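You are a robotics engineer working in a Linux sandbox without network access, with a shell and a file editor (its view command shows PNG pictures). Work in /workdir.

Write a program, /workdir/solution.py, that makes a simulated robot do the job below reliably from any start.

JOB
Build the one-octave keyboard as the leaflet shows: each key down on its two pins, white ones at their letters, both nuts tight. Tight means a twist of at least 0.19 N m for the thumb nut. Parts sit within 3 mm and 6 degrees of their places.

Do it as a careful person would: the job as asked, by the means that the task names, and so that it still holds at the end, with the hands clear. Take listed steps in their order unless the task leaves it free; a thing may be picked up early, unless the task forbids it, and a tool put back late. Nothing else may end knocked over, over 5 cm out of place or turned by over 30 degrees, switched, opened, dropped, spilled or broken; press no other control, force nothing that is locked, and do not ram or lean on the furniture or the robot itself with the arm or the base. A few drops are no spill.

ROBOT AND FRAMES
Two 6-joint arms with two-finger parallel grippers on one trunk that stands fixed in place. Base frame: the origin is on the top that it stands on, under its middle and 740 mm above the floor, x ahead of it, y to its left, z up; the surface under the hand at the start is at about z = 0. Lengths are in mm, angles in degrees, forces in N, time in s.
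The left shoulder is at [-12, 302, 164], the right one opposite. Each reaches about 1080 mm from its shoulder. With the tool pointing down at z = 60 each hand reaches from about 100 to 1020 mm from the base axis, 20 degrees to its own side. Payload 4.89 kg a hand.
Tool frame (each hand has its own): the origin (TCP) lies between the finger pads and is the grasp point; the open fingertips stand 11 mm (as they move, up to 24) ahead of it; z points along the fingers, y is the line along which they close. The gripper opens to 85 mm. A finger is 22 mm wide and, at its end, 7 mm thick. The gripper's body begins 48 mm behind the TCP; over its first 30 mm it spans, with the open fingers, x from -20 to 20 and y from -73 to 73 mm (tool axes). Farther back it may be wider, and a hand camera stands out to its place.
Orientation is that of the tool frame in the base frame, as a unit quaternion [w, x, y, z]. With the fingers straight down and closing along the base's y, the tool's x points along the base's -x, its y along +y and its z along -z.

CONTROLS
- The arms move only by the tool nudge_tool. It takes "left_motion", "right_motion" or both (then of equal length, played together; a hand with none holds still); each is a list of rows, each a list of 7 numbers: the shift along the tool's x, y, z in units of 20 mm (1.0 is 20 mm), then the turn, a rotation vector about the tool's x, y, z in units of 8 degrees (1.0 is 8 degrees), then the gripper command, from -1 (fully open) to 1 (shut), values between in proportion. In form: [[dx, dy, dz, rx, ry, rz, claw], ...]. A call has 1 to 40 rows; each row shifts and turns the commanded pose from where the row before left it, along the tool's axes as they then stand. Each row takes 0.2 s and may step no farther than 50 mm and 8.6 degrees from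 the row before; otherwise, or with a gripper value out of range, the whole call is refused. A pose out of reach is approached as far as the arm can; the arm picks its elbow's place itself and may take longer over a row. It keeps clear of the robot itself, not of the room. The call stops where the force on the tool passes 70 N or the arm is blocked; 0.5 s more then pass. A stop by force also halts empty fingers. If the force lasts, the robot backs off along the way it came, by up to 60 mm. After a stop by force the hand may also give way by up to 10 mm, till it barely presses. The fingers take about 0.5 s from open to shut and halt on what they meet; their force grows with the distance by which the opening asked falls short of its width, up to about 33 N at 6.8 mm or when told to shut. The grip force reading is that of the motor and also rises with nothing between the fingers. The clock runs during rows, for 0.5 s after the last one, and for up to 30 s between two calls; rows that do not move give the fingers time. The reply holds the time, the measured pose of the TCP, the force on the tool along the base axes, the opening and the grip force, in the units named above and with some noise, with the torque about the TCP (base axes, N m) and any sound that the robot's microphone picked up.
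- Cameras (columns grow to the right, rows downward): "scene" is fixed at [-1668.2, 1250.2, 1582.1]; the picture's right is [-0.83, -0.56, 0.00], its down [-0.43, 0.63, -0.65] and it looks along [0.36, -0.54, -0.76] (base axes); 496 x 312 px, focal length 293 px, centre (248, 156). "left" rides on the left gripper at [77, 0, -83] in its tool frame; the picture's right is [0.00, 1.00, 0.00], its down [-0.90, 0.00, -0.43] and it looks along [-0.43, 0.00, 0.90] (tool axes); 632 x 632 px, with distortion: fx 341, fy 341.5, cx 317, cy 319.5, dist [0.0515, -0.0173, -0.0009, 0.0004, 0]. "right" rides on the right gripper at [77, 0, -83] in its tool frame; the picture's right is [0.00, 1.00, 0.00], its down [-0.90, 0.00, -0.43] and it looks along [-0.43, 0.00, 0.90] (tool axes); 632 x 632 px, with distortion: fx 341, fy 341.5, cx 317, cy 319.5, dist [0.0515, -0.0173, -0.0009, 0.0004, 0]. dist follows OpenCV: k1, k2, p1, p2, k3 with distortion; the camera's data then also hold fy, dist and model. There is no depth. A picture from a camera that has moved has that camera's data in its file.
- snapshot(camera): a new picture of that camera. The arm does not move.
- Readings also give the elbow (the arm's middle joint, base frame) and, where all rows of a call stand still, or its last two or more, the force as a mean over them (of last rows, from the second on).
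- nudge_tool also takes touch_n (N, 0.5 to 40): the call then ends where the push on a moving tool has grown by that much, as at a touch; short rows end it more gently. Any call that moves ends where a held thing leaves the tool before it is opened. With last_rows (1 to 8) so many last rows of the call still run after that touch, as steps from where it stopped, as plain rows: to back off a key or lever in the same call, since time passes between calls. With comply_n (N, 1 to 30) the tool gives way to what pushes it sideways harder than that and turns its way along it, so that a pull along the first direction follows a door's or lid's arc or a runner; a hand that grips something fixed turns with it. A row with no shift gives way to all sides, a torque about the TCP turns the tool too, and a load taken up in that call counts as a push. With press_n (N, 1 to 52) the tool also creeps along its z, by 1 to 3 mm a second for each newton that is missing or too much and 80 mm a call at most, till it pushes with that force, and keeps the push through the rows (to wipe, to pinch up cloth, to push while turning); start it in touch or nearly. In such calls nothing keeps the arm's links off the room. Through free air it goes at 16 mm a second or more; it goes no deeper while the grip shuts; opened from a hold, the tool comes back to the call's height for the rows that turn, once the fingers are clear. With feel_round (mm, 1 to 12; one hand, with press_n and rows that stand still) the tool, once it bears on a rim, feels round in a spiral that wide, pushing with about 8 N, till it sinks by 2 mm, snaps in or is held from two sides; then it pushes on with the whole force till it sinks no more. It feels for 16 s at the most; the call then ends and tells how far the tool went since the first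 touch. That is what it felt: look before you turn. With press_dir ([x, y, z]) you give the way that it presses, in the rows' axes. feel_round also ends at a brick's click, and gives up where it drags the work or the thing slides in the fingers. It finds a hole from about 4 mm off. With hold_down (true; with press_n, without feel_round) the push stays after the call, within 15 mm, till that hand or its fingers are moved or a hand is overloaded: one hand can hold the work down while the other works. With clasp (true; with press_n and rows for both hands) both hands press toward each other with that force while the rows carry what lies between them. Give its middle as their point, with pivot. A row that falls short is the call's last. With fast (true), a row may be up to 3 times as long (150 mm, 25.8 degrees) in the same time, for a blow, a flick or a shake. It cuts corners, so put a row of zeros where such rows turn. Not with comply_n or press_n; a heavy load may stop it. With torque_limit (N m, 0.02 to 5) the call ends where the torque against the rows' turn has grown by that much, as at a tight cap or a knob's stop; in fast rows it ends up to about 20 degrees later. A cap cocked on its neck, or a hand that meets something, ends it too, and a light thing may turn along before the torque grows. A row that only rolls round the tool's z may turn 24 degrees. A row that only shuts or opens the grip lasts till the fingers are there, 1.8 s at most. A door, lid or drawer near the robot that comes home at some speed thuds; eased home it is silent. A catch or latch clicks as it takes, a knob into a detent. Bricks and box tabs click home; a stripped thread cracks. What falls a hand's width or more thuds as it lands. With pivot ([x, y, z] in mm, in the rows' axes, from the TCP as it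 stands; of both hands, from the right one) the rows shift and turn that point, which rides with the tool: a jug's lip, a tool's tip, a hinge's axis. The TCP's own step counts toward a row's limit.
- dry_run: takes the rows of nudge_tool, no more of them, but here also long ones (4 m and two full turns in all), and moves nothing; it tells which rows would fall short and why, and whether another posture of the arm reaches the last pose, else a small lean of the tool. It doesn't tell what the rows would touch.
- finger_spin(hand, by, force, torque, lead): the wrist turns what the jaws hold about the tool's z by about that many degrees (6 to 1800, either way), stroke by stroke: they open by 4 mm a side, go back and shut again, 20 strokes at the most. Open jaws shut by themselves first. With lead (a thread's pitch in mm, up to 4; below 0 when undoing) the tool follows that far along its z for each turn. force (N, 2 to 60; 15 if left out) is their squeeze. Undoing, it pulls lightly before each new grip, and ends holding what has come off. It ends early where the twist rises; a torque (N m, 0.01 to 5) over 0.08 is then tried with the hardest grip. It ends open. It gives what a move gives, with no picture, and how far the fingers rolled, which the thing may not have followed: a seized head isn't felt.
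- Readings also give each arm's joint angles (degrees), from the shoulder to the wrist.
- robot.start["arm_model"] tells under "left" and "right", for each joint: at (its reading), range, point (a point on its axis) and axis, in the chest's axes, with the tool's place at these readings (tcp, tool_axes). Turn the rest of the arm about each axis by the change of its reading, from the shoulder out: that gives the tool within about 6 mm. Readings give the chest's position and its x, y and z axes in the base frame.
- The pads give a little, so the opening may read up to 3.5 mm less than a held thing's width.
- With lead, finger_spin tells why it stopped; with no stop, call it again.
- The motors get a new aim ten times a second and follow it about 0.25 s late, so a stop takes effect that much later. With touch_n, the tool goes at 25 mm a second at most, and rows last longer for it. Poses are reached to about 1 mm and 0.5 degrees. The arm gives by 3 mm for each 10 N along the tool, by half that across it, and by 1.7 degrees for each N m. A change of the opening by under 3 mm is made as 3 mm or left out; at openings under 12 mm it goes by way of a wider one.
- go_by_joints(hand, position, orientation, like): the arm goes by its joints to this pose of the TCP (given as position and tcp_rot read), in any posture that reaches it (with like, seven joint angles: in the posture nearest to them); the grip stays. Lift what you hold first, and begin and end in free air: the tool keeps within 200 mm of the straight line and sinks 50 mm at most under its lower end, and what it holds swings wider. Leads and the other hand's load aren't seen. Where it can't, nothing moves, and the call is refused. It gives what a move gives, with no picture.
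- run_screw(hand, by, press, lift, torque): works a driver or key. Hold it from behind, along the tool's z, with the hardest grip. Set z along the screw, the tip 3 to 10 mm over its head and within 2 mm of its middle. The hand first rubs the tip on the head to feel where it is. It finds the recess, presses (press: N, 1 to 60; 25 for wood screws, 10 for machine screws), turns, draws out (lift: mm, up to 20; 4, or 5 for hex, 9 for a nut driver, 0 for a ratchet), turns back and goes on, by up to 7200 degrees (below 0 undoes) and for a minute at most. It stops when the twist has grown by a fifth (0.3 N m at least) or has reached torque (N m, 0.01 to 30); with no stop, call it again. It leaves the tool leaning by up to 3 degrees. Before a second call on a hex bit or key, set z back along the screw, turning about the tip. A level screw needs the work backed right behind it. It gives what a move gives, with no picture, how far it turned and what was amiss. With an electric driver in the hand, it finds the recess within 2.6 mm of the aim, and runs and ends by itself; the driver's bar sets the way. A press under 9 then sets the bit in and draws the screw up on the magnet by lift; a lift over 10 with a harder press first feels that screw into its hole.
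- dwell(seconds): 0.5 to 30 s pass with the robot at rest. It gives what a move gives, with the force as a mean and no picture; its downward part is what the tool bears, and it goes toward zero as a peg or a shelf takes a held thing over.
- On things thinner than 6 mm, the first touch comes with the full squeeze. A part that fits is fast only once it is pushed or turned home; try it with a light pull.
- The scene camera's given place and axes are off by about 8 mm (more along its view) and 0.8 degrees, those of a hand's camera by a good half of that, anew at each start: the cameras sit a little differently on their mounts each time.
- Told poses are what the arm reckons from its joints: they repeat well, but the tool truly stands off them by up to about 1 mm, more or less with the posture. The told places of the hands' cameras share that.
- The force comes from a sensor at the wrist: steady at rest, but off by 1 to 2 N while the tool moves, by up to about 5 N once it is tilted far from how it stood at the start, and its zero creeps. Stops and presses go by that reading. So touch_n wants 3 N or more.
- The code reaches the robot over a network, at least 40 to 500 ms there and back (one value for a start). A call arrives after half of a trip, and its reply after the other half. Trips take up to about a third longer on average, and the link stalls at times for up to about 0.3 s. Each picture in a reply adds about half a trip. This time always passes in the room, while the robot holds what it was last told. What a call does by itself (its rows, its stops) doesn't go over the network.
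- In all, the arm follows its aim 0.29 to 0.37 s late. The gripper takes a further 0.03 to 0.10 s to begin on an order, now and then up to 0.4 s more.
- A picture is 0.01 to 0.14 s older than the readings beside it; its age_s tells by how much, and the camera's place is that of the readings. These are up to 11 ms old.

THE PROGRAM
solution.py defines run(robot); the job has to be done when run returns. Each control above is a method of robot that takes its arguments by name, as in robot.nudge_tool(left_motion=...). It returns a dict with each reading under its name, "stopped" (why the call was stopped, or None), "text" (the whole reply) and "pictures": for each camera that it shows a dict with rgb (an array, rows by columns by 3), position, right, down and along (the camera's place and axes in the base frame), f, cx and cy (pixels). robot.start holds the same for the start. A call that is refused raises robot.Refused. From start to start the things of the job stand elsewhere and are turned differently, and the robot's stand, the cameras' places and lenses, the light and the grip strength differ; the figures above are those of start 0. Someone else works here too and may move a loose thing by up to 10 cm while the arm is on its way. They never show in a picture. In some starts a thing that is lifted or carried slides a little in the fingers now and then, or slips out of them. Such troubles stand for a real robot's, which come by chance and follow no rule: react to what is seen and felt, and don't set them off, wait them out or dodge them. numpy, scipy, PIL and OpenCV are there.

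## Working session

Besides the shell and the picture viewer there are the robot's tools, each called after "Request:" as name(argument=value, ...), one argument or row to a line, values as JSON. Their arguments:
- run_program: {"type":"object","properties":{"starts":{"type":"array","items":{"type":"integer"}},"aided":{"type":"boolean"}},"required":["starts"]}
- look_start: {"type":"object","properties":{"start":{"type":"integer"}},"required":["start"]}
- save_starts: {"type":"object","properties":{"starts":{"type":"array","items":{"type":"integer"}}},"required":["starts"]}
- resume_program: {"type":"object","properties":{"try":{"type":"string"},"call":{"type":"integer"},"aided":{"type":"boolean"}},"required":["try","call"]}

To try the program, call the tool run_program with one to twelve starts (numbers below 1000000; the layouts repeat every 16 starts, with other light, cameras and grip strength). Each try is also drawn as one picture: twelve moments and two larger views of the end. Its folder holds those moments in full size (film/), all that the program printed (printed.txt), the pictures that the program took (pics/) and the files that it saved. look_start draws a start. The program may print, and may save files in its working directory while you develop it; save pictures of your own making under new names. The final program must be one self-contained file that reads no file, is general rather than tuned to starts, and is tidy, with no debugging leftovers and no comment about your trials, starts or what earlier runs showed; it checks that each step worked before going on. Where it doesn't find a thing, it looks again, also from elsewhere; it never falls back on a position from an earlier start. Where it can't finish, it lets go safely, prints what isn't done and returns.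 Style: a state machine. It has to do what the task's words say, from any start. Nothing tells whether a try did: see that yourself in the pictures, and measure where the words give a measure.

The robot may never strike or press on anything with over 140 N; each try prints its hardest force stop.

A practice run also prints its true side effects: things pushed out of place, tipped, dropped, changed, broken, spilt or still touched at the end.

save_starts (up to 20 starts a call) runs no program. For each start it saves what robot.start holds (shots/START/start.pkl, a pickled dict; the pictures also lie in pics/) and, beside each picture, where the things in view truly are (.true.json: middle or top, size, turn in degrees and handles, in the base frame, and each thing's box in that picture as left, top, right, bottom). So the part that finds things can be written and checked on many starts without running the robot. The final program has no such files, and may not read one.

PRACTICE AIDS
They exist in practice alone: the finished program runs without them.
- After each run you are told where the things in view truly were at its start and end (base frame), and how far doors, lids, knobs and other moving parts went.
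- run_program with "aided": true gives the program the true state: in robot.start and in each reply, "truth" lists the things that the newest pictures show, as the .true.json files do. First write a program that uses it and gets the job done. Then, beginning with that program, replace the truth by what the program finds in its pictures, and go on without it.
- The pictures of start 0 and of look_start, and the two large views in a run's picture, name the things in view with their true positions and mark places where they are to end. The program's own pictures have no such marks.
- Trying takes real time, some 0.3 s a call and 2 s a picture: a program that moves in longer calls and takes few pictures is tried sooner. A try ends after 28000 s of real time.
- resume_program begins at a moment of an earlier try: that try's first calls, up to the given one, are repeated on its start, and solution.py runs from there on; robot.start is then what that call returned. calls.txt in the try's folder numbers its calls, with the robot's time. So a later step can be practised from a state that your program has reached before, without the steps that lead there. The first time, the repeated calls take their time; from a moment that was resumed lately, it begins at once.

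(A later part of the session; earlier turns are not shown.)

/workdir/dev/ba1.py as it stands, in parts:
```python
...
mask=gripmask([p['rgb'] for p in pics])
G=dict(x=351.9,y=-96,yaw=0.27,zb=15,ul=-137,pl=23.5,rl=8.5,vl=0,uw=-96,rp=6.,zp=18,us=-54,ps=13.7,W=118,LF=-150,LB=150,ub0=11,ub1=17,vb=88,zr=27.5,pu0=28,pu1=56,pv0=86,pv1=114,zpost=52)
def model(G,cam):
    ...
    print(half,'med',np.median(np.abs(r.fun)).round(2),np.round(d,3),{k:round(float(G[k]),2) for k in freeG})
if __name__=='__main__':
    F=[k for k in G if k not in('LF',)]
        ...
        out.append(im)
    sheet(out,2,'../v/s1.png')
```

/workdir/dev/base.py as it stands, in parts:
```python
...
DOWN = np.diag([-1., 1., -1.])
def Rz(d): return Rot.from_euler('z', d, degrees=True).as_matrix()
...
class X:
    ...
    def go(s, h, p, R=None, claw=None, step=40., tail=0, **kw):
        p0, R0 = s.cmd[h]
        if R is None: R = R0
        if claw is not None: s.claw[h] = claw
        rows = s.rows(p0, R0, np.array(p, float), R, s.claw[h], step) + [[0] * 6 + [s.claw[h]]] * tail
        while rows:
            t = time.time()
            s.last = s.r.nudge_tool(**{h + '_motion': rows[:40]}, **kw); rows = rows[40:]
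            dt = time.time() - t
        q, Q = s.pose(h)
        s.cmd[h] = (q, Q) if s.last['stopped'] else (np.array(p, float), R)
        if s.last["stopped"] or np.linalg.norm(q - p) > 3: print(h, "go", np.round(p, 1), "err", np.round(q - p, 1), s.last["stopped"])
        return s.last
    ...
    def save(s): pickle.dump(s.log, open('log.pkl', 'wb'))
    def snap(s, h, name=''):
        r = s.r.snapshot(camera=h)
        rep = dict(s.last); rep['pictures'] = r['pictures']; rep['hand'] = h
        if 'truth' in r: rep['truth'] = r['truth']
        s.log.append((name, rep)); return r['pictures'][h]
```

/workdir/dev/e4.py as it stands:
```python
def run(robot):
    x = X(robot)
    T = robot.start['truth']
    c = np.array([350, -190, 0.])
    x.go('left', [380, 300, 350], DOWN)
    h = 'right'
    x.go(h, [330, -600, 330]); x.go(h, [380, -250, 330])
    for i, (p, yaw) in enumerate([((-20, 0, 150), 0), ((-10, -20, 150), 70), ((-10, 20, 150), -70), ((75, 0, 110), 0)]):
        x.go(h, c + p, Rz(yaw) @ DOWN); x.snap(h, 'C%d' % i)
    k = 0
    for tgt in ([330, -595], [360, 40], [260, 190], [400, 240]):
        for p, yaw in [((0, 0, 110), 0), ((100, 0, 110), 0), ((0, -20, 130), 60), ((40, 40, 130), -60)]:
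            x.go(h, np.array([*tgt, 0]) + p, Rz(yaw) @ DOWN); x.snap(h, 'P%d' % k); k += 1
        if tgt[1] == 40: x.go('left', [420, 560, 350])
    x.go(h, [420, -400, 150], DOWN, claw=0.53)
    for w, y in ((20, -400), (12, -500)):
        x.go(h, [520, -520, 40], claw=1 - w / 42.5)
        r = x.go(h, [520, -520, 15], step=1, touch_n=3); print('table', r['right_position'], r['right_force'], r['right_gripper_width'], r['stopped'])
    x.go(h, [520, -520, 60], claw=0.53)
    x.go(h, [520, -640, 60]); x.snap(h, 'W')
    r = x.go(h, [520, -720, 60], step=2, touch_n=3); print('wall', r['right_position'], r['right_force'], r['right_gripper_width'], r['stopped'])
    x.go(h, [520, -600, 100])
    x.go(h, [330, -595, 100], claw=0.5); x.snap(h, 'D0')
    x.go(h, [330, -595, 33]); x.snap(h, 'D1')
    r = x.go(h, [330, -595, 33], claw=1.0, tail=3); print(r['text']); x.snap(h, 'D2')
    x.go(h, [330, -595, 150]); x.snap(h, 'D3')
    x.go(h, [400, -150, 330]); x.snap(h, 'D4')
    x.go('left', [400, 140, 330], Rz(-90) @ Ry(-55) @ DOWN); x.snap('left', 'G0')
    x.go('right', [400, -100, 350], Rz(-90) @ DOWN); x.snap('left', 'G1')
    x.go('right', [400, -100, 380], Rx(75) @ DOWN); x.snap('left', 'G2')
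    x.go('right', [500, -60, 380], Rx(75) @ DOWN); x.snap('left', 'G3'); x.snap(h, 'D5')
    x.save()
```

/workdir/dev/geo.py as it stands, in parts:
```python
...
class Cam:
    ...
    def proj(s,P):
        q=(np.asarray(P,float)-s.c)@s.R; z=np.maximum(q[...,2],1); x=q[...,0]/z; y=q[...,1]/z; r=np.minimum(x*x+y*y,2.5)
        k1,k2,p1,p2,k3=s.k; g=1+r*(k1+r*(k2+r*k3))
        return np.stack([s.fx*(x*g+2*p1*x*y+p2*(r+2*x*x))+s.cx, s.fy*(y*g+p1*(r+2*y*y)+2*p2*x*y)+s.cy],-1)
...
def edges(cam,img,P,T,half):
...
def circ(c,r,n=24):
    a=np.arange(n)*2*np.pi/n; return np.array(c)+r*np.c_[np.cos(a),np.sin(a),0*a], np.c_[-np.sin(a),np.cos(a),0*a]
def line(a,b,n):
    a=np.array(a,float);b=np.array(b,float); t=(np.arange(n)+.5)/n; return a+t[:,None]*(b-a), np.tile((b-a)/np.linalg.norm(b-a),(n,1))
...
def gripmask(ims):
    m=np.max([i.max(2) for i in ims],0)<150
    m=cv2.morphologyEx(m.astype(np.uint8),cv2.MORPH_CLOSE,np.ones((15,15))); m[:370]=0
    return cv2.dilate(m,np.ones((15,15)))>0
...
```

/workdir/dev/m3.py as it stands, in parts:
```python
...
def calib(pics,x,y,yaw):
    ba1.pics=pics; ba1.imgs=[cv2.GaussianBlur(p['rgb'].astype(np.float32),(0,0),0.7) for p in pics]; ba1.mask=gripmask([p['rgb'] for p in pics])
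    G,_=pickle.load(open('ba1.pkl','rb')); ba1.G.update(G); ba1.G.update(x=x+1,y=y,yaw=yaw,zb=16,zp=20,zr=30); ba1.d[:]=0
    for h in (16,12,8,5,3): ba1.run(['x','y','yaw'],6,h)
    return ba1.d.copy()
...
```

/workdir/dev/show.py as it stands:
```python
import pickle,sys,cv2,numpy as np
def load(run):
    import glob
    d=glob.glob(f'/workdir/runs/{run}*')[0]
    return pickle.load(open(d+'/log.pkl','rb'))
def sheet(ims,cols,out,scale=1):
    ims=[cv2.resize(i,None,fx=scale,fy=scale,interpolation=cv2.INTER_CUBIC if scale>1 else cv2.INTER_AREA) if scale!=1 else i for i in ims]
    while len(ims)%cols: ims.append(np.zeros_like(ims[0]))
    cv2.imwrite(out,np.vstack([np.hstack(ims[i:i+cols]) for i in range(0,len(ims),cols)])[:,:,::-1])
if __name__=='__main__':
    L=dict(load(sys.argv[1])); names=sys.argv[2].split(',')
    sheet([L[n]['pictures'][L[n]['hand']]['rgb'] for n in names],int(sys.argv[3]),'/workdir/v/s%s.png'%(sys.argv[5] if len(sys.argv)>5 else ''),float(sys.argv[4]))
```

```bash
cd /workdir; cut -c1-250 runs/007*/printed.txt | grep -v "^left_\|chest\|elbow"; python3 dev/show.py 007 D2,D4,G0,G1,G2,G3 3 0.95 1
```

```text
right go [300 230 130] err [-15.4 -22.4   1.4] None
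right go [400 240 110] err [-53.7  47.    1. ] None
right go [500 240 110] err [-85.2 119.6   1. ] None
right go [400 220 130] err [-39.1  53.2   1.4] None
right go [440 280 130] err [-95.2  63.7   1.7] None
right go [ 420 -400  150] err [277.2 388.5  -4.3] stopped in row 15 (right hand): the force on the tool passed its limit at 70 N (the readings are from after the stop); the commanded pose is now the measured one
right go [ 520 -520   40] err [ 77.  226.1  48.7] stopped in row 10 (right hand): the force on the tool passed its limit at 70 N (the readings are from after the stop); the commanded pose is now the measured one
right go [ 520 -520   15] err [ 77.5 226.8  74.2] stopped in row 3 (right hand): the force on the tool changed by as much as was asked; the commanded pose now lies on the row's line, as far along as the tool got
table [597.5, -293.2, 89.2] [-0.3, 1.8, 0.4] 20.1 stopped in row 3 (right hand): the force on the tool changed by as much as was asked; the commanded pose now lies on the row's line, as far along as the tool got
right go [ 520 -520   40] err [ 71.  217.8  51.1] stopped in row 3 (right hand): the force on the tool passed its limit at 83 N (the readings are from after the stop); the commanded pose is now the measured one
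right go [ 520 -520   15] err [ 71.6 219.9  76.6] stopped in row 2 (right hand): the force on the tool changed by as much as was asked; the commanded pose now lies on the row's line, as far along as the tool got
table [591.6, -300.1, 91.6] [-0.6, 0.4, -0.9] 11.9 stopped in row 2 (right hand): the force on the tool changed by as much as was asked; the commanded pose now lies on the row's line, as far along as the tool got
right go [ 520 -520   60] err [ 67.2 209.3  40.2] stopped in row 3 (right hand): the force on the tool passed its limit at 79 N (the readings are from after the stop); the commanded pose is now the measured one
right go [ 520 -640   60] err [ 66.3 320.4  47.1] stopped in row 3 (right hand): the force on the tool passed its limit at 80 N (the readings are from after the stop); the commanded pose is now the measured one
right go [ 520 -720   60] err [ 66.6 403.8  47.8] stopped in row 2 (right hand): the force on the tool changed by as much as was asked; the commanded pose now lies on the row's line, as far along as the tool got
wall [586.6, -316.2, 107.8] [-0.4, 3.1, -0.3] 20.1 stopped in row 2 (right hand): the force on the tool changed by as much as was asked; the commanded pose now lies on the row's line, as far along as the tool got
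right go [ 520 -600  100] err [ 64.  274.4  17.7] stopped in row 3 (right hand): the force on the tool passed its limit at 79 N (the readings are from after the stop); the commanded pose is now the measured one
right go [ 330 -595  100] err [232.4 256.4  28.8] stopped in row 3 (right hand): the force on the tool passed its limit at 70 N (the readings are from after the stop); the commanded pose is now the measured one
right go [ 330 -595   33] err [211.3 244.2 102.2] stopped in row 3 (right hand): the force on the tool passed its limit at 81 N (the readings are from after the stop); the commanded pose is now the measured one
right go [ 330 -595   33] err [195.9 234.8 104.3] stopped in row 3 (right hand): the force on the tool passed its limit at 70 N (the readings are from after the stop); the commanded pose is now the measured one
time: 108.7
right_position: [525.9, -360.2, 137.3]
right_tcp_rot: [-0.059, -0.305, 0.914, -0.259]
right_force: [-0.3, 5.9, 1.9]
right_ft_torque: [-0.57, -0.02, 0.01]
right_gripper_width: 0.0
right_gripper_force: 0.0
right_joint angles: [6.1, 8.2, 0.0, 119.4, 127.2, 120.9, -30.8]
right joints allow a turn about the tool's z of: [200.0, -140.0]
stops so far: 9, the hardest at 83 N
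stopped in row 3 (right hand): the force on the tool passed its limit at 70 N (the readings are from after the stop); the commanded pose is now the measured one
right go [ 330 -595  150] err [167.2 214.1   6.3] stopped in row 3 (right hand): the force on the tool passed its limit at 99 N (the readings are from after the stop); the commanded pose is now the measured one
right go [ 400 -150  330] err [-0.6 -3.9  4.8] None
right go [ 400 -100  350] err [-0.3 -4.2  6.9] None
right go [ 400 -100  380] err [-0.5 -4.9  7.3] None
right go [500 -60 380] err [-0.7 -5.1  7.3] None
```

View /workdir/v/s1.png

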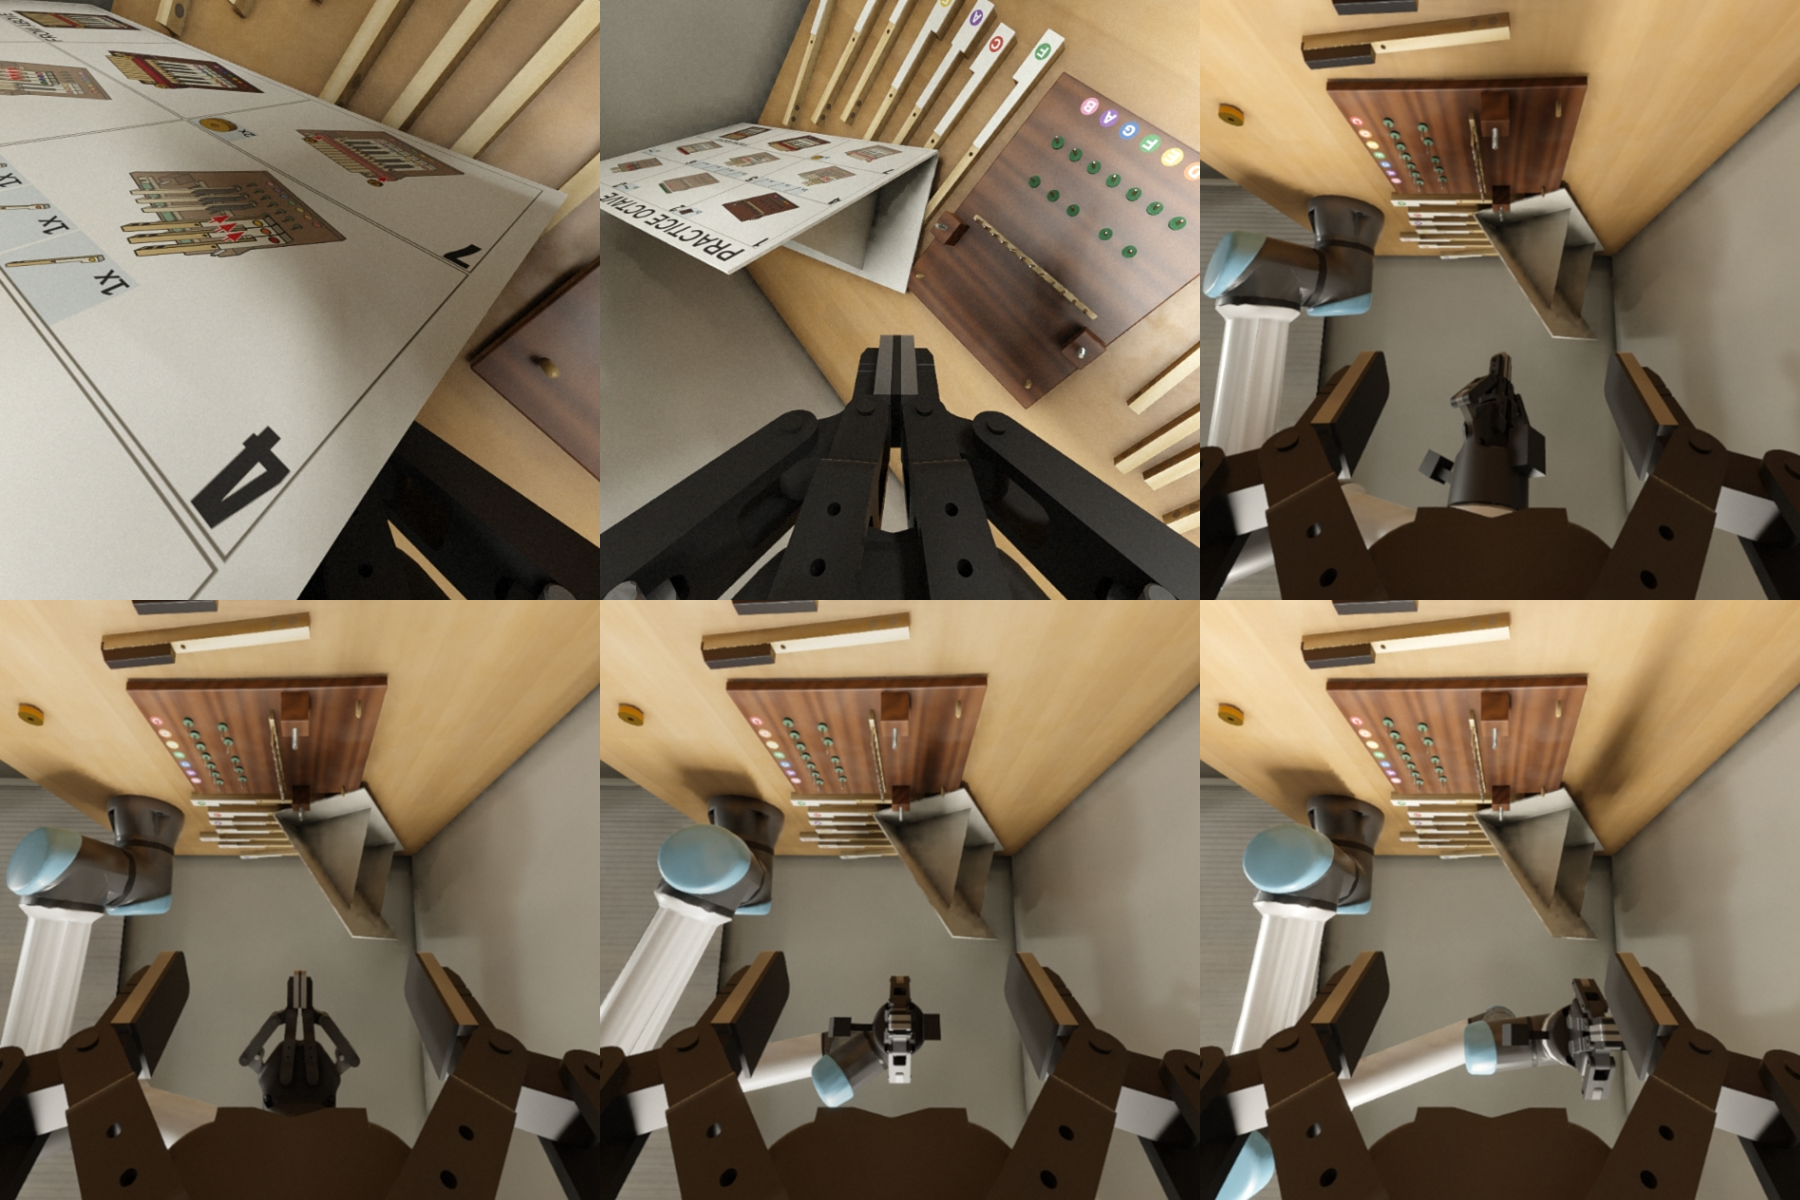

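```bash
cd /workdir; python3 - <<'EOF'
s=open('dev/base.py').read()
s=s.replace("        s.cmd[h] = (q, Q) if s.last['stopped'] else (np.array(p, float), R)\n","        s.cmd[h] = (q, Q) if s.last['stopped'] or np.linalg.norm(q - p) > 2 else (np.array(p, float), R)\n        if np.linalg.norm(q - p) > 8 and 'touch_n' not in kw: print(s.last['text'][-600:], list(s.last)); s.save(); raise SystemExit\n")
open('dev/base.py','w').write(s)
s=open('dev/e4.py').read()
a=s.index("    k = 0"); b=s.index("    x.go(h, [420, -400, 150]")
s=s[:a]+"""    k = 0
    for tgt in ([330, -595], [360, 20]):
        for p, yaw in [((0, 0, 110), 0), ((100, 0, 110), 0), ((0, -20, 130), 60), ((40, 40, 130), -60)]:
            x.go(h, np.array([*tgt, 0]) + p, Rz(yaw) @ DOWN); x.snap(h, 'P%d' % k); k += 1
    x.go(h, [400, -150, 150], DOWN)
"""+s[b:]
s=s.replace("x.go('left', [380, 300, 350], DOWN)","x.go('left', [420, 400, 350], DOWN)").replace("[520, -520,","[480, -560,").replace("[520, -640, 60]","[500, -640, 60]").replace("[520, -720","[500, -720").replace("[520, -600","[500, -600")
s=s.replace("    x.save()","""    x.go('right', [400, -150, 330], DOWN); x.go('right', [400, -450, 300], DOWN)
    h = 'left'
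    x.go(h, [380, -100, 300], DOWN)
    for i, (p, yaw) in enumerate([((-20, 0, 150), 0), ((-10, -20, 150), 70), ((-10, 20, 150), -70), ((75, 0, 110), 0)]):
        x.go(h, c + p, Rz(yaw) @ DOWN); x.snap(h, 'LC%d' % i)
    k = 0
    for tgt in ([270, 170], [400, 240]):
        for p, yaw in [((0, 0, 110), 0), ((100, 0, 110), 0), ((0, -20, 130), 60), ((40, 40, 130), -60)]:
            x.go(h, np.array([*tgt, 0]) + p, Rz(yaw) @ DOWN); x.snap(h, 'Q%d' % k); k += 1
    x.save()""").replace("print(r['text']); ","print(r['right_gripper_width'], r['right_gripper_force']); ")
open('dev/e4.py','w').write(s)
EOF
cat dev/base.py dev/e4.py > solution.py
```

```text
(no output)
```

Request:
run_program(
  starts=[3],
  aided=true,
)

```text
start 3: the program ran to its end; ended at 138 s after 84 calls; force stops 0; side effects: pk d is still touched; picture: runs/008_start3/film.png
truly, at the start (base frame, mm): key frame middle [350.0, -190.0, 39.0], turned -88.0 degrees; note c key middle [330.0, -399.0, 9.0], turned -91.0 degrees; sharp key middle [304.0, -20.0, 15.0], turned -83.0 degrees; note d key middle [300.0, -595.0, 9.0], turned -90.0 degrees; sharp key middle [360.0, 27.0, 15.0], turned -87.0 degrees; note e key middle [322.0, -485.0, 9.0], turned -88.0 degrees; note f key middle [313.0, -344.0, 9.0], turned -90.0 degrees; sharp key middle [348.0, 57.0, 15.0], turned -90.0 degrees; note g key middle [345.0, -671.0, 9.0], turned -80.0 degrees; sharp key middle [366.0, 101.0, 15.0], turned -91.0 degrees; note a key middle [321.0, -438.0, 9.0], turned -90.0 degrees; sharp key middle [350.0, 137.0, 15.0], turned -89.0 degrees; note b key middle [267.0, -542.0, 9.0], turned -89.0 degrees; felt rail middle [251.0, 190.0, 7.0], turned -177.0 degrees; stop rail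 middle [398.0, 266.0, 7.0], turned -177.0 degrees; keyboard leaflet middle [622.0, -197.0, 133.0], turned -89.0 degrees
truly, at the end (base frame, mm): key frame middle [350.0, -190.0, 39.0], turned -88.0 degrees; note c key middle [330.0, -399.0, 9.0], turned -91.0 degrees; note d key middle [370.0, -449.0, 276.0], turned -90.0 degrees; sharp key middle [360.0, 27.0, 15.0], turned -87.0 degrees; note e key middle [322.0, -485.0, 9.0], turned -88.0 degrees; note f key middle [313.0, -344.0, 9.0], turned -90.0 degrees; sharp key middle [348.0, 57.0, 15.0], turned -90.0 degrees; note g key middle [345.0, -671.0, 9.0], turned -80.0 degrees; sharp key middle [366.0, 101.0, 15.0], turned -91.0 degrees; note a key middle [321.0, -438.0, 9.0], turned -90.0 degrees; sharp key middle [350.0, 137.0, 15.0], turned -89.0 degrees; note b key middle [267.0, -542.0, 9.0], turned -89.0 degrees; felt rail middle [251.0, 190.0, 7.0], turned -177.0 degrees; stop rail middle [398.0, 266.0, 7.0], turned -177.0 degrees; blue patch lead middle [343.0, 338.0, 3.0]; orange patch lead middle [343.0, 420.0, 3.0]
right go [ 480 -560   15] err [1.  0.7 9.5] stopped in row 20 (right hand): the force on the tool changed by as much as was asked; the commanded pose now lies on the row's line, as far along as the tool got
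table [481.0, -559.3, 24.5] [-0.3, 0.7, -0.3] 20.1 stopped in row 20 (right hand): the force on the tool changed by as much as was asked; the commanded pose now lies on the row's line, as far along as the tool got
right go [ 480 -560   15] err [-0.4 -0.2  9.7] stopped in row 17 (right hand): the force on the tool changed by as much as was asked; the commanded pose now lies on the row's line, as far along as the tool got
table [479.6, -560.2, 24.7] [-0.6, -0.4, -0.2] 11.9 stopped in row 17 (right hand): the force on the tool changed by as much as was asked; the commanded pose now lies on the row's line, as far along as the tool got
right go [ 500 -720   60] err [-0.1 53.  -1.2] stopped in row 18 (right hand): the arm was blocked (forearm on something outside); the commanded pose is now the measured one
wall [499.9, -667.0, 58.8] [-0.4, 0.4, -0.2] 20.1 stopped in row 18 (right hand): the arm was blocked (forearm on something outside); the commanded pose is now the measured one
12.9 40.7
```

```bash
cd /workdir; cut -c1-250 runs/008*/printed.txt | grep -v "^left_\|chest\|elbow"; python3 dev/show.py 008 D2,D3,G0,G1,G2,G3 3 0.95 1
```

```text
right go [ 480 -560   15] err [1.  0.7 9.5] stopped in row 20 (right hand): the force on the tool changed by as much as was asked; the commanded pose now lies on the row's line, as far along as the tool got
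table [481.0, -559.3, 24.5] [-0.3, 0.7, -0.3] 20.1 stopped in row 20 (right hand): the force on the tool changed by as much as was asked; the commanded pose now lies on the row's line, as far along as the tool got
right go [ 480 -560   15] err [-0.4 -0.2  9.7] stopped in row 17 (right hand): the force on the tool changed by as much as was asked; the commanded pose now lies on the row's line, as far along as the tool got
table [479.6, -560.2, 24.7] [-0.6, -0.4, -0.2] 11.9 stopped in row 17 (right hand): the force on the tool changed by as much as was asked; the commanded pose now lies on the row's line, as far along as the tool got
right go [ 500 -720   60] err [-0.1 53.  -1.2] stopped in row 18 (right hand): the arm was blocked (forearm on something outside); the commanded pose is now the measured one
wall [499.9, -667.0, 58.8] [-0.4, 0.4, -0.2] 20.1 stopped in row 18 (right hand): the arm was blocked (forearm on something outside); the commanded pose is now the measured one
12.9 40.7
```

View /workdir/v/s1.png

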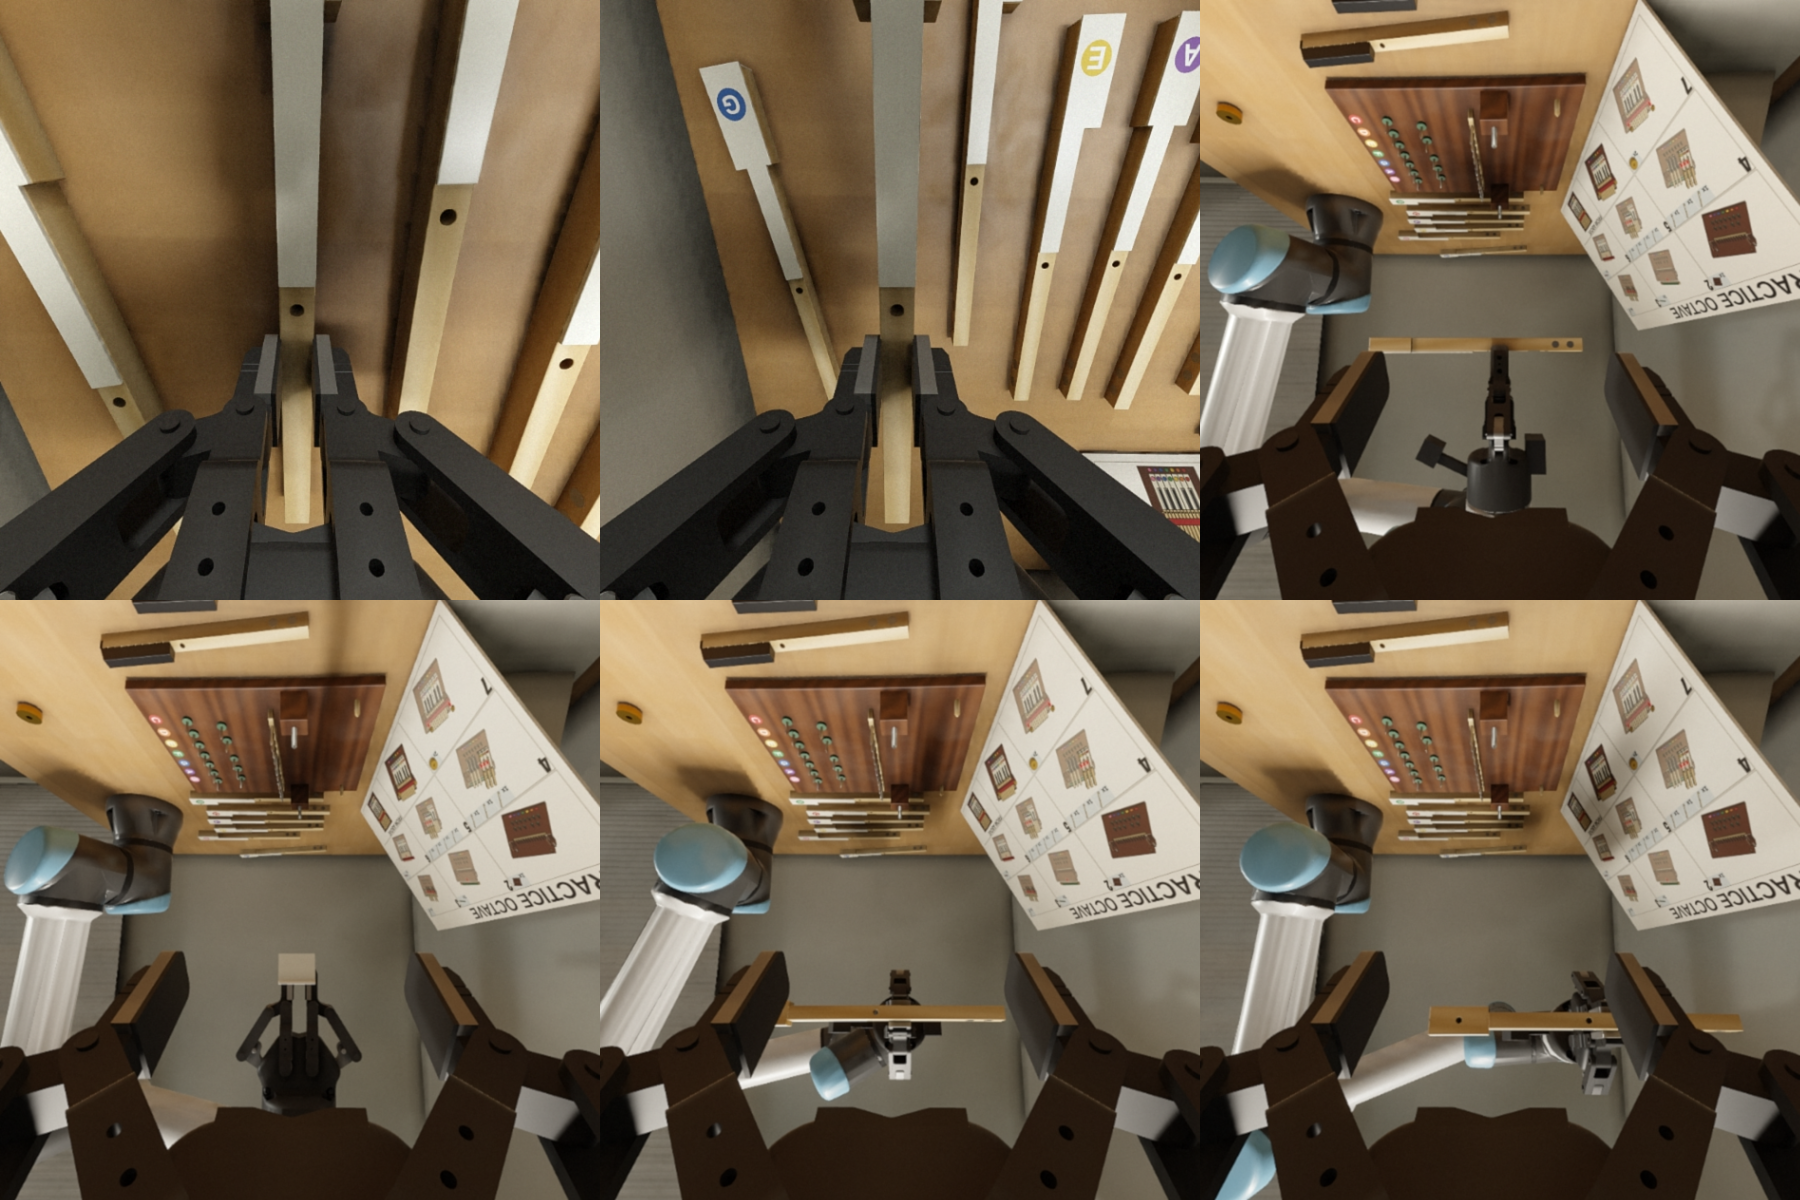

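```bash
cd /workdir/dev; cat > m4.py <<'EOF'
from show import *; from geo import *
import ba1; from m3 import calib
ba1.print=lambda *a:None
np.set_printoptions(suppress=True,linewidth=200)
L=dict(load('008')); P=lambda n:L[n]['pictures'][L[n]['hand']]
dr=calib([P('C%d'%i) for i in range(4)],350,-190,2); print(dr[:6].round(2),ba1.G['x'],ba1.G['y'],ba1.G['yaw'])
dl=calib([P('LC%d'%i) for i in range(4)],350,-190,2); print(dl[:6].round(2),ba1.G['x'],ba1.G['y'],ba1.G['yaw'])
pickle.dump((dl,dr),open('cal8.pkl','wb'))
def fit(names,d,model,G,halves=(10,7,5,3,3),show=None):
    C=[Cam(P(n),d) for n in names]; imgs=[cv2.GaussianBlur(c.rgb.astype(np.float32),(0,0),.6) for c in C]; mask=gripmask([c.rgb for c in C])
    K=list(G); x=np.array([G[k] for k in K],float)
    def W(x):
        g=type('g',(),dict(zip(K,x))); E=model(g); R=Rz(g.yaw); return np.vstack([e[0] for e in E])@R.T+[g.x,g.y,0],np.vstack([e[1] for e in E])@R.T
    for it,half in enumerate(halves):
        obs=[]
        for c,im in zip(C,imgs):
            q,n,g=edges(c,im,*W(x),half); qi=np.clip(q,0,631).astype(int); obs.append((q,n,(g>10)&~mask[qi[:,1],qi[:,0]]))
        k=3 if it==0 else len(x); x0=x.copy()
        y,r=gn(lambda y:np.concatenate([((c.proj(W(np.r_[y,x0[k:]])[0])-q)*n).sum(1)[ok] for c,(q,n,ok) in zip(C,obs)]+[(y[3:]-x0[3:k])*.1]),x[:k],max(.7,half/4),2); x[:k]=y
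    print({k:round(float(v),2) for k,v in zip(K,x)},np.median(abs(r)).round(2))
def white(g):
    return [line((0,g.w,g.z),(g.t,g.w,g.z),20),line((0,-g.w,g.z),(g.t,-g.w,g.z),20),line((g.t,-5,g.z),(g.t,5,g.z),6),circ((0,0,g.z),g.r,12),
      line((g.h,g.wi,g.zi),(g.i,g.wi,g.zi),12),line((g.h,-g.wi,g.zi),(g.i,-g.wi,g.zi),12),line((g.i,-5,g.zi),(g.i,5,g.zi),6),
      line((g.f,g.h1,g.zi),(g.h,g.h1,g.zi),10),line((g.f,g.h0,g.zi),(g.h,g.h0,g.zi),10),line((g.f,g.h0,g.zi),(g.f,g.h1,g.zi),10),line((g.h,g.h0,g.zi),(g.h,-g.w,g.zi),3),line((g.h,g.w,g.zi),(g.h,g.h1,g.zi),3),circ((g.du,g.dv,g.zi),g.dr,16)]
def sharp(g):
    return [line((8,g.w,g.z),(g.t,g.w,g.z),20),line((8,-g.w,g.z),(g.t,-g.w,g.z),20),line((g.t,-5,g.z),(g.t,5,g.z),6),circ((0,0,g.z),g.r,12)]
def felt(g):
    E=[line((-g.fl,s*g.fw,g.zf),(g.fl,s*g.fw,g.zf),20) for s in(1,-1)]
    for s in (1,-1): E+=[line((s*g.L,-7,g.z),(s*g.L,7,g.z),6),circ((s*g.h,0,g.z),g.r,12),line((s*90,g.w,g.z),(s*104,g.w,g.z),5),line((s*90,-g.w,g.z),(s*104,-g.w,g.z),5),line((s*g.fl,-7,g.zf),(s*g.fl,7,g.zf),6)]
    return E
def stop(g): return [circ((s*g.h,0,g.z),g.r,16) for s in(1,-1)]
if __name__=='__main__':
    N=['P0','P1','P2','P3']
    for nm,x,y,yaw,h in (('D',303,-595,0,0),('B',270,-542,1,5),('G',348,-670,10,-1.7),('E',325,-488,2,4.7)):
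        print(nm,end=' '); fit(N,dr,white,dict(x=x,y=y-(h if nm=='B' else 0),yaw=yaw,z=16,w=6.2,t=125,r=2.3,zi=18,wi=6.2,i=-9,h=-84,f=-134,h0=h-11.1,h1=h+11.1,du=-116,dv=h,dr=8))
    for x,y,yaw in ((283,-22.6,7),(339,26,3),(327,57,0)): fit(['P4','P5','P6','P7'],dr,sharp,dict(x=x,y=y,yaw=yaw,z=16,w=6.1,t=125,r=2.3))
    Q=['Q%d'%i for i in range(8)]
    fit(Q,dl,felt,dict(x=251,y=190,yaw=3,fl=86,fw=9,zf=14,z=11,L=106,h=96,r=3.5,w=9))
    fit(Q,dl,stop,dict(x=398,y=266,yaw=3,z=14,h=101,r=3.6),(6,5,4,3,3))
    for n in ('P0','W'):
        cam=Cam(P(n),dr); out=[]
        for row in (60,160,260,330):
            r=cam.rgb[row].astype(float); k=np.argmax((r[:,0]-r[:,2])/(r[:,0]+20)>.33); out.append(cam.at([[k,row]],0)[0,:2].round())
        print(out)
    sheet([P(n)['rgb'] for n in ('P7','P6','W')],3,'../v/s1.png')
EOF
python3 m4.py
```

```text
[ 1.27  2.61 -4.4  -0.1   0.19 -0.32] 352.8160187960194 -190.08564735237192 1.6444182920007673
[ 2.15  3.14 -9.61 -0.13 -0.19 -0.25] 350.91932350777176 -189.72888869175284 1.6873902245963035
D {'x': 307.6, 'y': -595.6, 'yaw': 0.44, 'z': 16.05, 'w': 6.39, 't': 124.74, 'r': 2.46, 'zi': 18.15, 'wi': 6.47, 'i': -10.19, 'h': -84.91, 'f': -136.63, 'h0': -11.11, 'h1': 11.25, 'du': -118.32, 'dv': 0.36, 'dr': 7.86} 0.15
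B {'x': 273.76, 'y': -547.05, 'yaw': 1.4, 'z': 16.12, 'w': 6.0, 't': 124.64, 'r': 2.43, 'zi': 18.09, 'wi': 6.14, 'i': -10.19, 'h': -84.98, 'f': -134.0, 'h0': -6.0, 'h1': 16.4, 'du': -117.69, 'dv': 5.36, 'dr': 7.19} 0.13
G {'x': 351.19, 'y': -668.17, 'yaw': 10.31, 'z': 16.18, 'w': 6.08, 't': 124.57, 'r': 2.44, 'zi': 18.21, 'wi': 6.2, 'i': -9.99, 'h': -84.97, 'f': -136.33, 'h0': -12.88, 'h1': 9.6, 'du': -117.99, 'dv': -1.97, 'dr': 7.85} 0.16
E {'x': 329.6, 'y': -490.09, 'yaw': 1.91, 'z': 16.2, 'w': 6.33, 't': 124.59, 'r': 2.38, 'zi': 18.26, 'wi': 6.42, 'i': -10.16, 'h': -85.02, 'f': -136.43, 'h0': -6.36, 'h1': 15.8, 'du': -117.81, 'dv': 4.91, 'dr': 7.9} 0.12
{'x': 284.98, 'y': -22.18, 'yaw': 6.61, 'z': 16.03, 'w': 5.81, 't': 124.67, 'r': 2.31} 0.11
{'x': 340.62, 'y': 26.17, 'yaw': 2.97, 'z': 16.21, 'w': 5.82, 't': 124.74, 'r': 2.31} 0.1
{'x': 328.67, 'y': 57.07, 'yaw': -0.02, 'z': 16.23, 'w': 5.86, 't': 124.71, 'r': 2.25} 0.09
{'x': 250.51, 'y': 190.56, 'yaw': 3.22, 'fl': 85.91, 'fw': 8.93, 'zf': 12.96, 'z': 10.8, 'L': 105.79, 'h': 95.91, 'r': 3.58, 'w': 8.86} 0.24
{'x': 397.99, 'y': 266.11, 'yaw': 3.54, 'z': 14.12, 'h': 99.92, 'r': 3.64} 0.22
[array([ 219., -730.]), array([ 261., -730.]), array([ 313., -730.]), array([ 359., -730.])]
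[array([ 398., -729.]), array([ 428., -730.]), array([ 467., -730.]), array([ 501., -730.])]
```

View /workdir/v/s1.png

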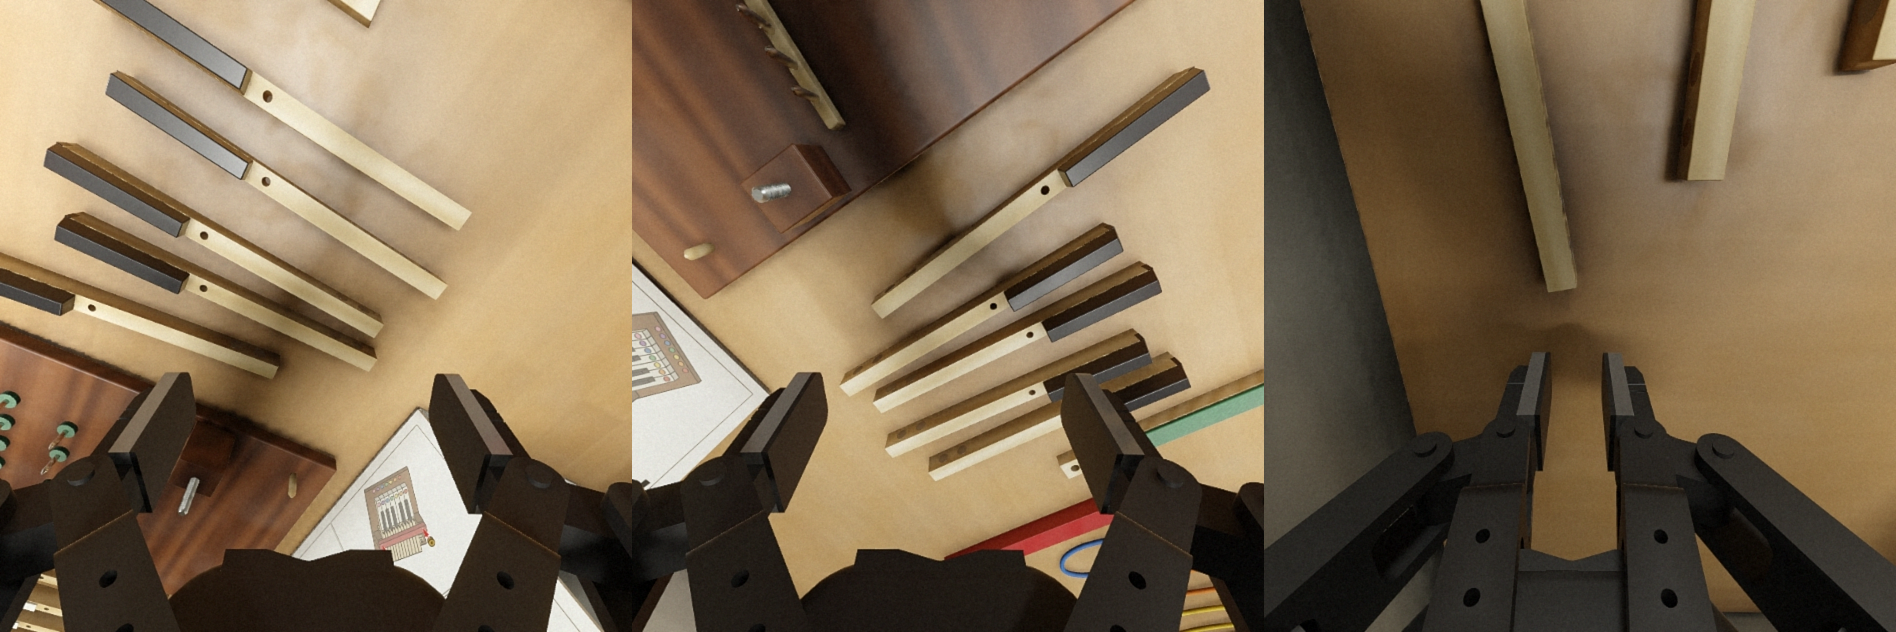

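```bash
cd /workdir; cat > dev/e5.py <<'EOF'
def run(robot):
    x = X(robot)
    edge = -580.
    x.go('left', [556, 70, 350], DOWN); x.go('left', [420, 420, 350], DOWN)
    h = 'right'
    def probe(p, q, R=DOWN, claw=0.53):
        x.go(h, p, R, claw=claw); x.go(h, p, R)
        r = x.go(h, q, R, step=2, touch_n=4); print('PROBE', r['right_position'], r['right_joint angles'], r['right_elbow'], r['right_force'], (r['stopped'] or '')[30:90])
        x.go(h, p, R)
    for px in (290, 340, 380, 440, 500):
        probe([px, -480, 70], [px, -550, 70])
    x.go(h, [300, -440, 120])
    probe([290, -460, 120], [290, -530, 120], Rz(90) @ DOWN @ np.eye(3))
    probe([290, -440, 120], [290, -510, 120], Rz(-90) @ DOWN @ np.eye(3)) if 0 else None
    x.go(h, [380, -300, 200], DOWN)
    probe([300, -190, 330], [230, -190, 330])
    probe([270, -50, 330], [200, -50, 330])
    probe([280, -200, 100], [210, -200, 100])
    probe([230, -100, 100], [160, -100, 100])
    x.go(h, [380, -300, 200], DOWN)
    def dry(h, p, yaw=0):
        p0, R0 = x.cmd[h]; R = Rz(yaw) @ DOWN
        row = [*(R0.T @ (np.array(p) - p0) / 20), *(Rot.from_matrix(R0.T @ R).as_rotvec(degrees=True) / 8), 0.5]
        print('DRY', h, p, yaw, robot.dry_run(**{h + '_motion': [[float(v) for v in row]]})['text'][:230])
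    dry(h, [124, -309, 30]); dry(h, [200, -420, 30]); dry(h, [200, -420, 30], 100); dry(h, [48, -128, 30]); dry(h, [69, 61, 30]); dry(h, [106, -190, 30]); dry(h, [0, 0, 200]); dry(h, [380, -100, 100], 170); dry(h, [380, -100, 100], -170); dry(h, [380, -100, 100]);dry(h, [420, 420, 100])
    dry('left', [69, 61, 30]); dry('left', [69, 61, 30], -90); dry('left', [48, -128, 30], -90);dry('left', [124, -309, 30], -90)
    x.save()
EOF
cat dev/base.py dev/e5.py > solution.py
```

```text
(no output)
```

Request:
run_program(
  starts=[6],
)

```text
start 6: the program ran to its end; ended at 33 s after 15 calls; force stops 0; side effects: none; picture: runs/009_start6/film.png
truly, at the start (base frame, mm): key frame middle [349.0, -26.0, 39.0], turned -90.0 degrees; note c key middle [273.0, -240.0, 9.0], turned -89.0 degrees; sharp key middle [381.0, 131.0, 15.0], turned -93.0 degrees; note d key middle [322.0, -450.0, 9.0], turned -87.0 degrees; note e key middle [326.0, -333.0, 9.0], turned -87.0 degrees; note f key middle [259.0, -184.0, 9.0], turned -86.0 degrees; sharp key middle [333.0, 211.0, 15.0], turned -93.0 degrees; note g key middle [399.0, -505.0, 9.0], turned 92.0 degrees; sharp key middle [348.0, 248.0, 15.0], turned -90.0 degrees; note a key middle [321.0, -288.0, 9.0], turned -90.0 degrees; sharp key middle [246.0, 281.0, 15.0], turned 93.0 degrees; note b key middle [379.0, -392.0, 9.0], turned -87.0 degrees; felt rail middle [231.0, 362.0, 7.0], turned -3.0 degrees; stop rail middle [264.0, 410.0, 7.0], turned 179.0 degrees; keyboard leaflet middle [615.0, -54.0, 133.0], turned -89.0 degrees
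truly, at the end (base frame, mm): key frame middle [349.0, -26.0, 39.0], turned -90.0 degrees; note c key middle [273.0, -240.0, 9.0], turned -89.0 degrees; sharp key middle [381.0, 131.0, 15.0], turned -93.0 degrees; note d key middle [322.0, -450.0, 9.0], turned -87.0 degrees; note e key middle [326.0, -333.0, 9.0], turned -87.0 degrees; note f key middle [259.0, -184.0, 9.0], turned -86.0 degrees; sharp key middle [333.0, 211.0, 15.0], turned -93.0 degrees; note g key middle [399.0, -505.0, 9.0], turned 92.0 degrees; sharp key middle [348.0, 248.0, 15.0], turned -90.0 degrees; note a key middle [321.0, -288.0, 9.0], turned -90.0 degrees; sharp key middle [246.0, 281.0, 15.0], turned 93.0 degrees; note b key middle [379.0, -392.0, 9.0], turned -87.0 degrees; felt rail middle [231.0, 362.0, 7.0], turned -3.0 degrees; stop rail middle [264.0, 410.0, 7.0], turned 179.0 degrees; blue patch lead middle [343.0, 488.0, 3.0]; orange patch lead middle [343.0, 570.0, 3.0]
right go [ 290 -550   70] err [ 0.  14.8  0.3] stopped in row 30 (right hand): the force on the tool changed by as much as was asked; the commanded pose now lies on the row's line, as far along as the tool got
PROBE [290.0, -535.2, 70.3] [-57.8, -27.9, 0.0, 153.3, 125.3, 90.2, -57.8] [-40.0, -247.9, 539.0] [0.2, 1.0, 0.6] : the force on the tool changed by as much as was asked; the
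right go [ 340 -550   70] err [-1.2 39.4 -0.4] stopped in row 25 (right hand): the arm was blocked (forearm on something outside); the commanded pose is now the measured one
PROBE [338.8, -510.6, 69.6] [-45.4, -19.0, 0.0, 149.5, 130.6, 89.8, -45.8] [-32.0, -317.1, 566.0] [0.2, 0.0, -0.1] : the arm was blocked (forearm on something outside); the co
right go [ 380 -550   70] err [-1.1 63.4 -0.8] stopped in row 13 (right hand): the arm was blocked (forearm on something outside); the commanded pose is now the measured one
PROBE [378.9, -486.6, 69.2] [-36.0, -12.0, 0.0, 145.3, 133.3, 90.1, -36.3] [-8.0, -362.0, 579.9] [0.4, -0.2, -0.1] : the arm was blocked (forearm on something outside); the co
0.4, 0.4]
right_ft_torque: [0.06, -0.06, 0.0]
right_gripper_width: 20.5
right_gripper_force: 0.1
right_joint angles: [-27.9, -4.1, 0.0, 138.7, 134.4, 90.4, -28.3]
right_elbow: [37.3, -400.0, 587.9]
right joints allow a turn about the tool's z of: [200.0, -140.0]
the right forearm leant on something, up to 60 N
chest position: [0.0, 0.2, 164.0]
chest axes: [[1.0, 0.0, 0.0], [0.0, 1.0, 0.0], [0.0, 0.0, 1.0]]
hardest press of base, trunk or arm so far: 80 N
stops so far: 3
stopped in row 2 (right hand): the arm was blocked (forearm on something outside); the commanded pose is now the measured one ['stopped', 'text', 'time', 'left_position', 'left_tcp_rot', 'left_force', 'left_ft_torque', 'left_gripper_width', 'left_gripper_force', 'left_joint angles', 'left_elbow', 'right_position', 'right_tcp_rot', 'right_force', 'right_ft_torque', 'right_gripper_width', 'right_gripper_force', 'right_joint angles', 'right_elbow', "right joints allow a turn about the tool's z of", 'the right forearm leant on something, up to 60 N', 'chest position', 'chest axes', 'hardest press of base, trunk or arm so far',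 'stops so far', 'stopped in row 2 (right hand)', 'pictures']
```

```bash
cd /workdir; grep -v "^right go" runs/009*/printed.txt | cut -c1-300
```

```text
PROBE [290.0, -535.2, 70.3] [-57.8, -27.9, 0.0, 153.3, 125.3, 90.2, -57.8] [-40.0, -247.9, 539.0] [0.2, 1.0, 0.6] : the force on the tool changed by as much as was asked; the
PROBE [338.8, -510.6, 69.6] [-45.4, -19.0, 0.0, 149.5, 130.6, 89.8, -45.8] [-32.0, -317.1, 566.0] [0.2, 0.0, -0.1] : the arm was blocked (forearm on something outside); the co
PROBE [378.9, -486.6, 69.2] [-36.0, -12.0, 0.0, 145.3, 133.3, 90.1, -36.3] [-8.0, -362.0, 579.9] [0.4, -0.2, -0.1] : the arm was blocked (forearm on something outside); the co
0.4, 0.4]
right_ft_torque: [0.06, -0.06, 0.0]
right_gripper_width: 20.5
right_gripper_force: 0.1
right_joint angles: [-27.9, -4.1, 0.0, 138.7, 134.4, 90.4, -28.3]
right_elbow: [37.3, -400.0, 587.9]
right joints allow a turn about the tool's z of: [200.0, -140.0]
the right forearm leant on something, up to 60 N
chest position: [0.0, 0.2, 164.0]
chest axes: [[1.0, 0.0, 0.0], [0.0, 1.0, 0.0], [0.0, 0.0, 1.0]]
hardest press of base, trunk or arm so far: 80 N
stops so far: 3
stopped in row 2 (right hand): the arm was blocked (forearm on something outside); the commanded pose is now the measured one ['stopped', 'text', 'time', 'left_position', 'left_tcp_rot', 'left_force', 'left_ft_torque', 'left_gripper_width', 'left_gripper_force', 'left_joint angles', 'left_elbow', 'r
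```

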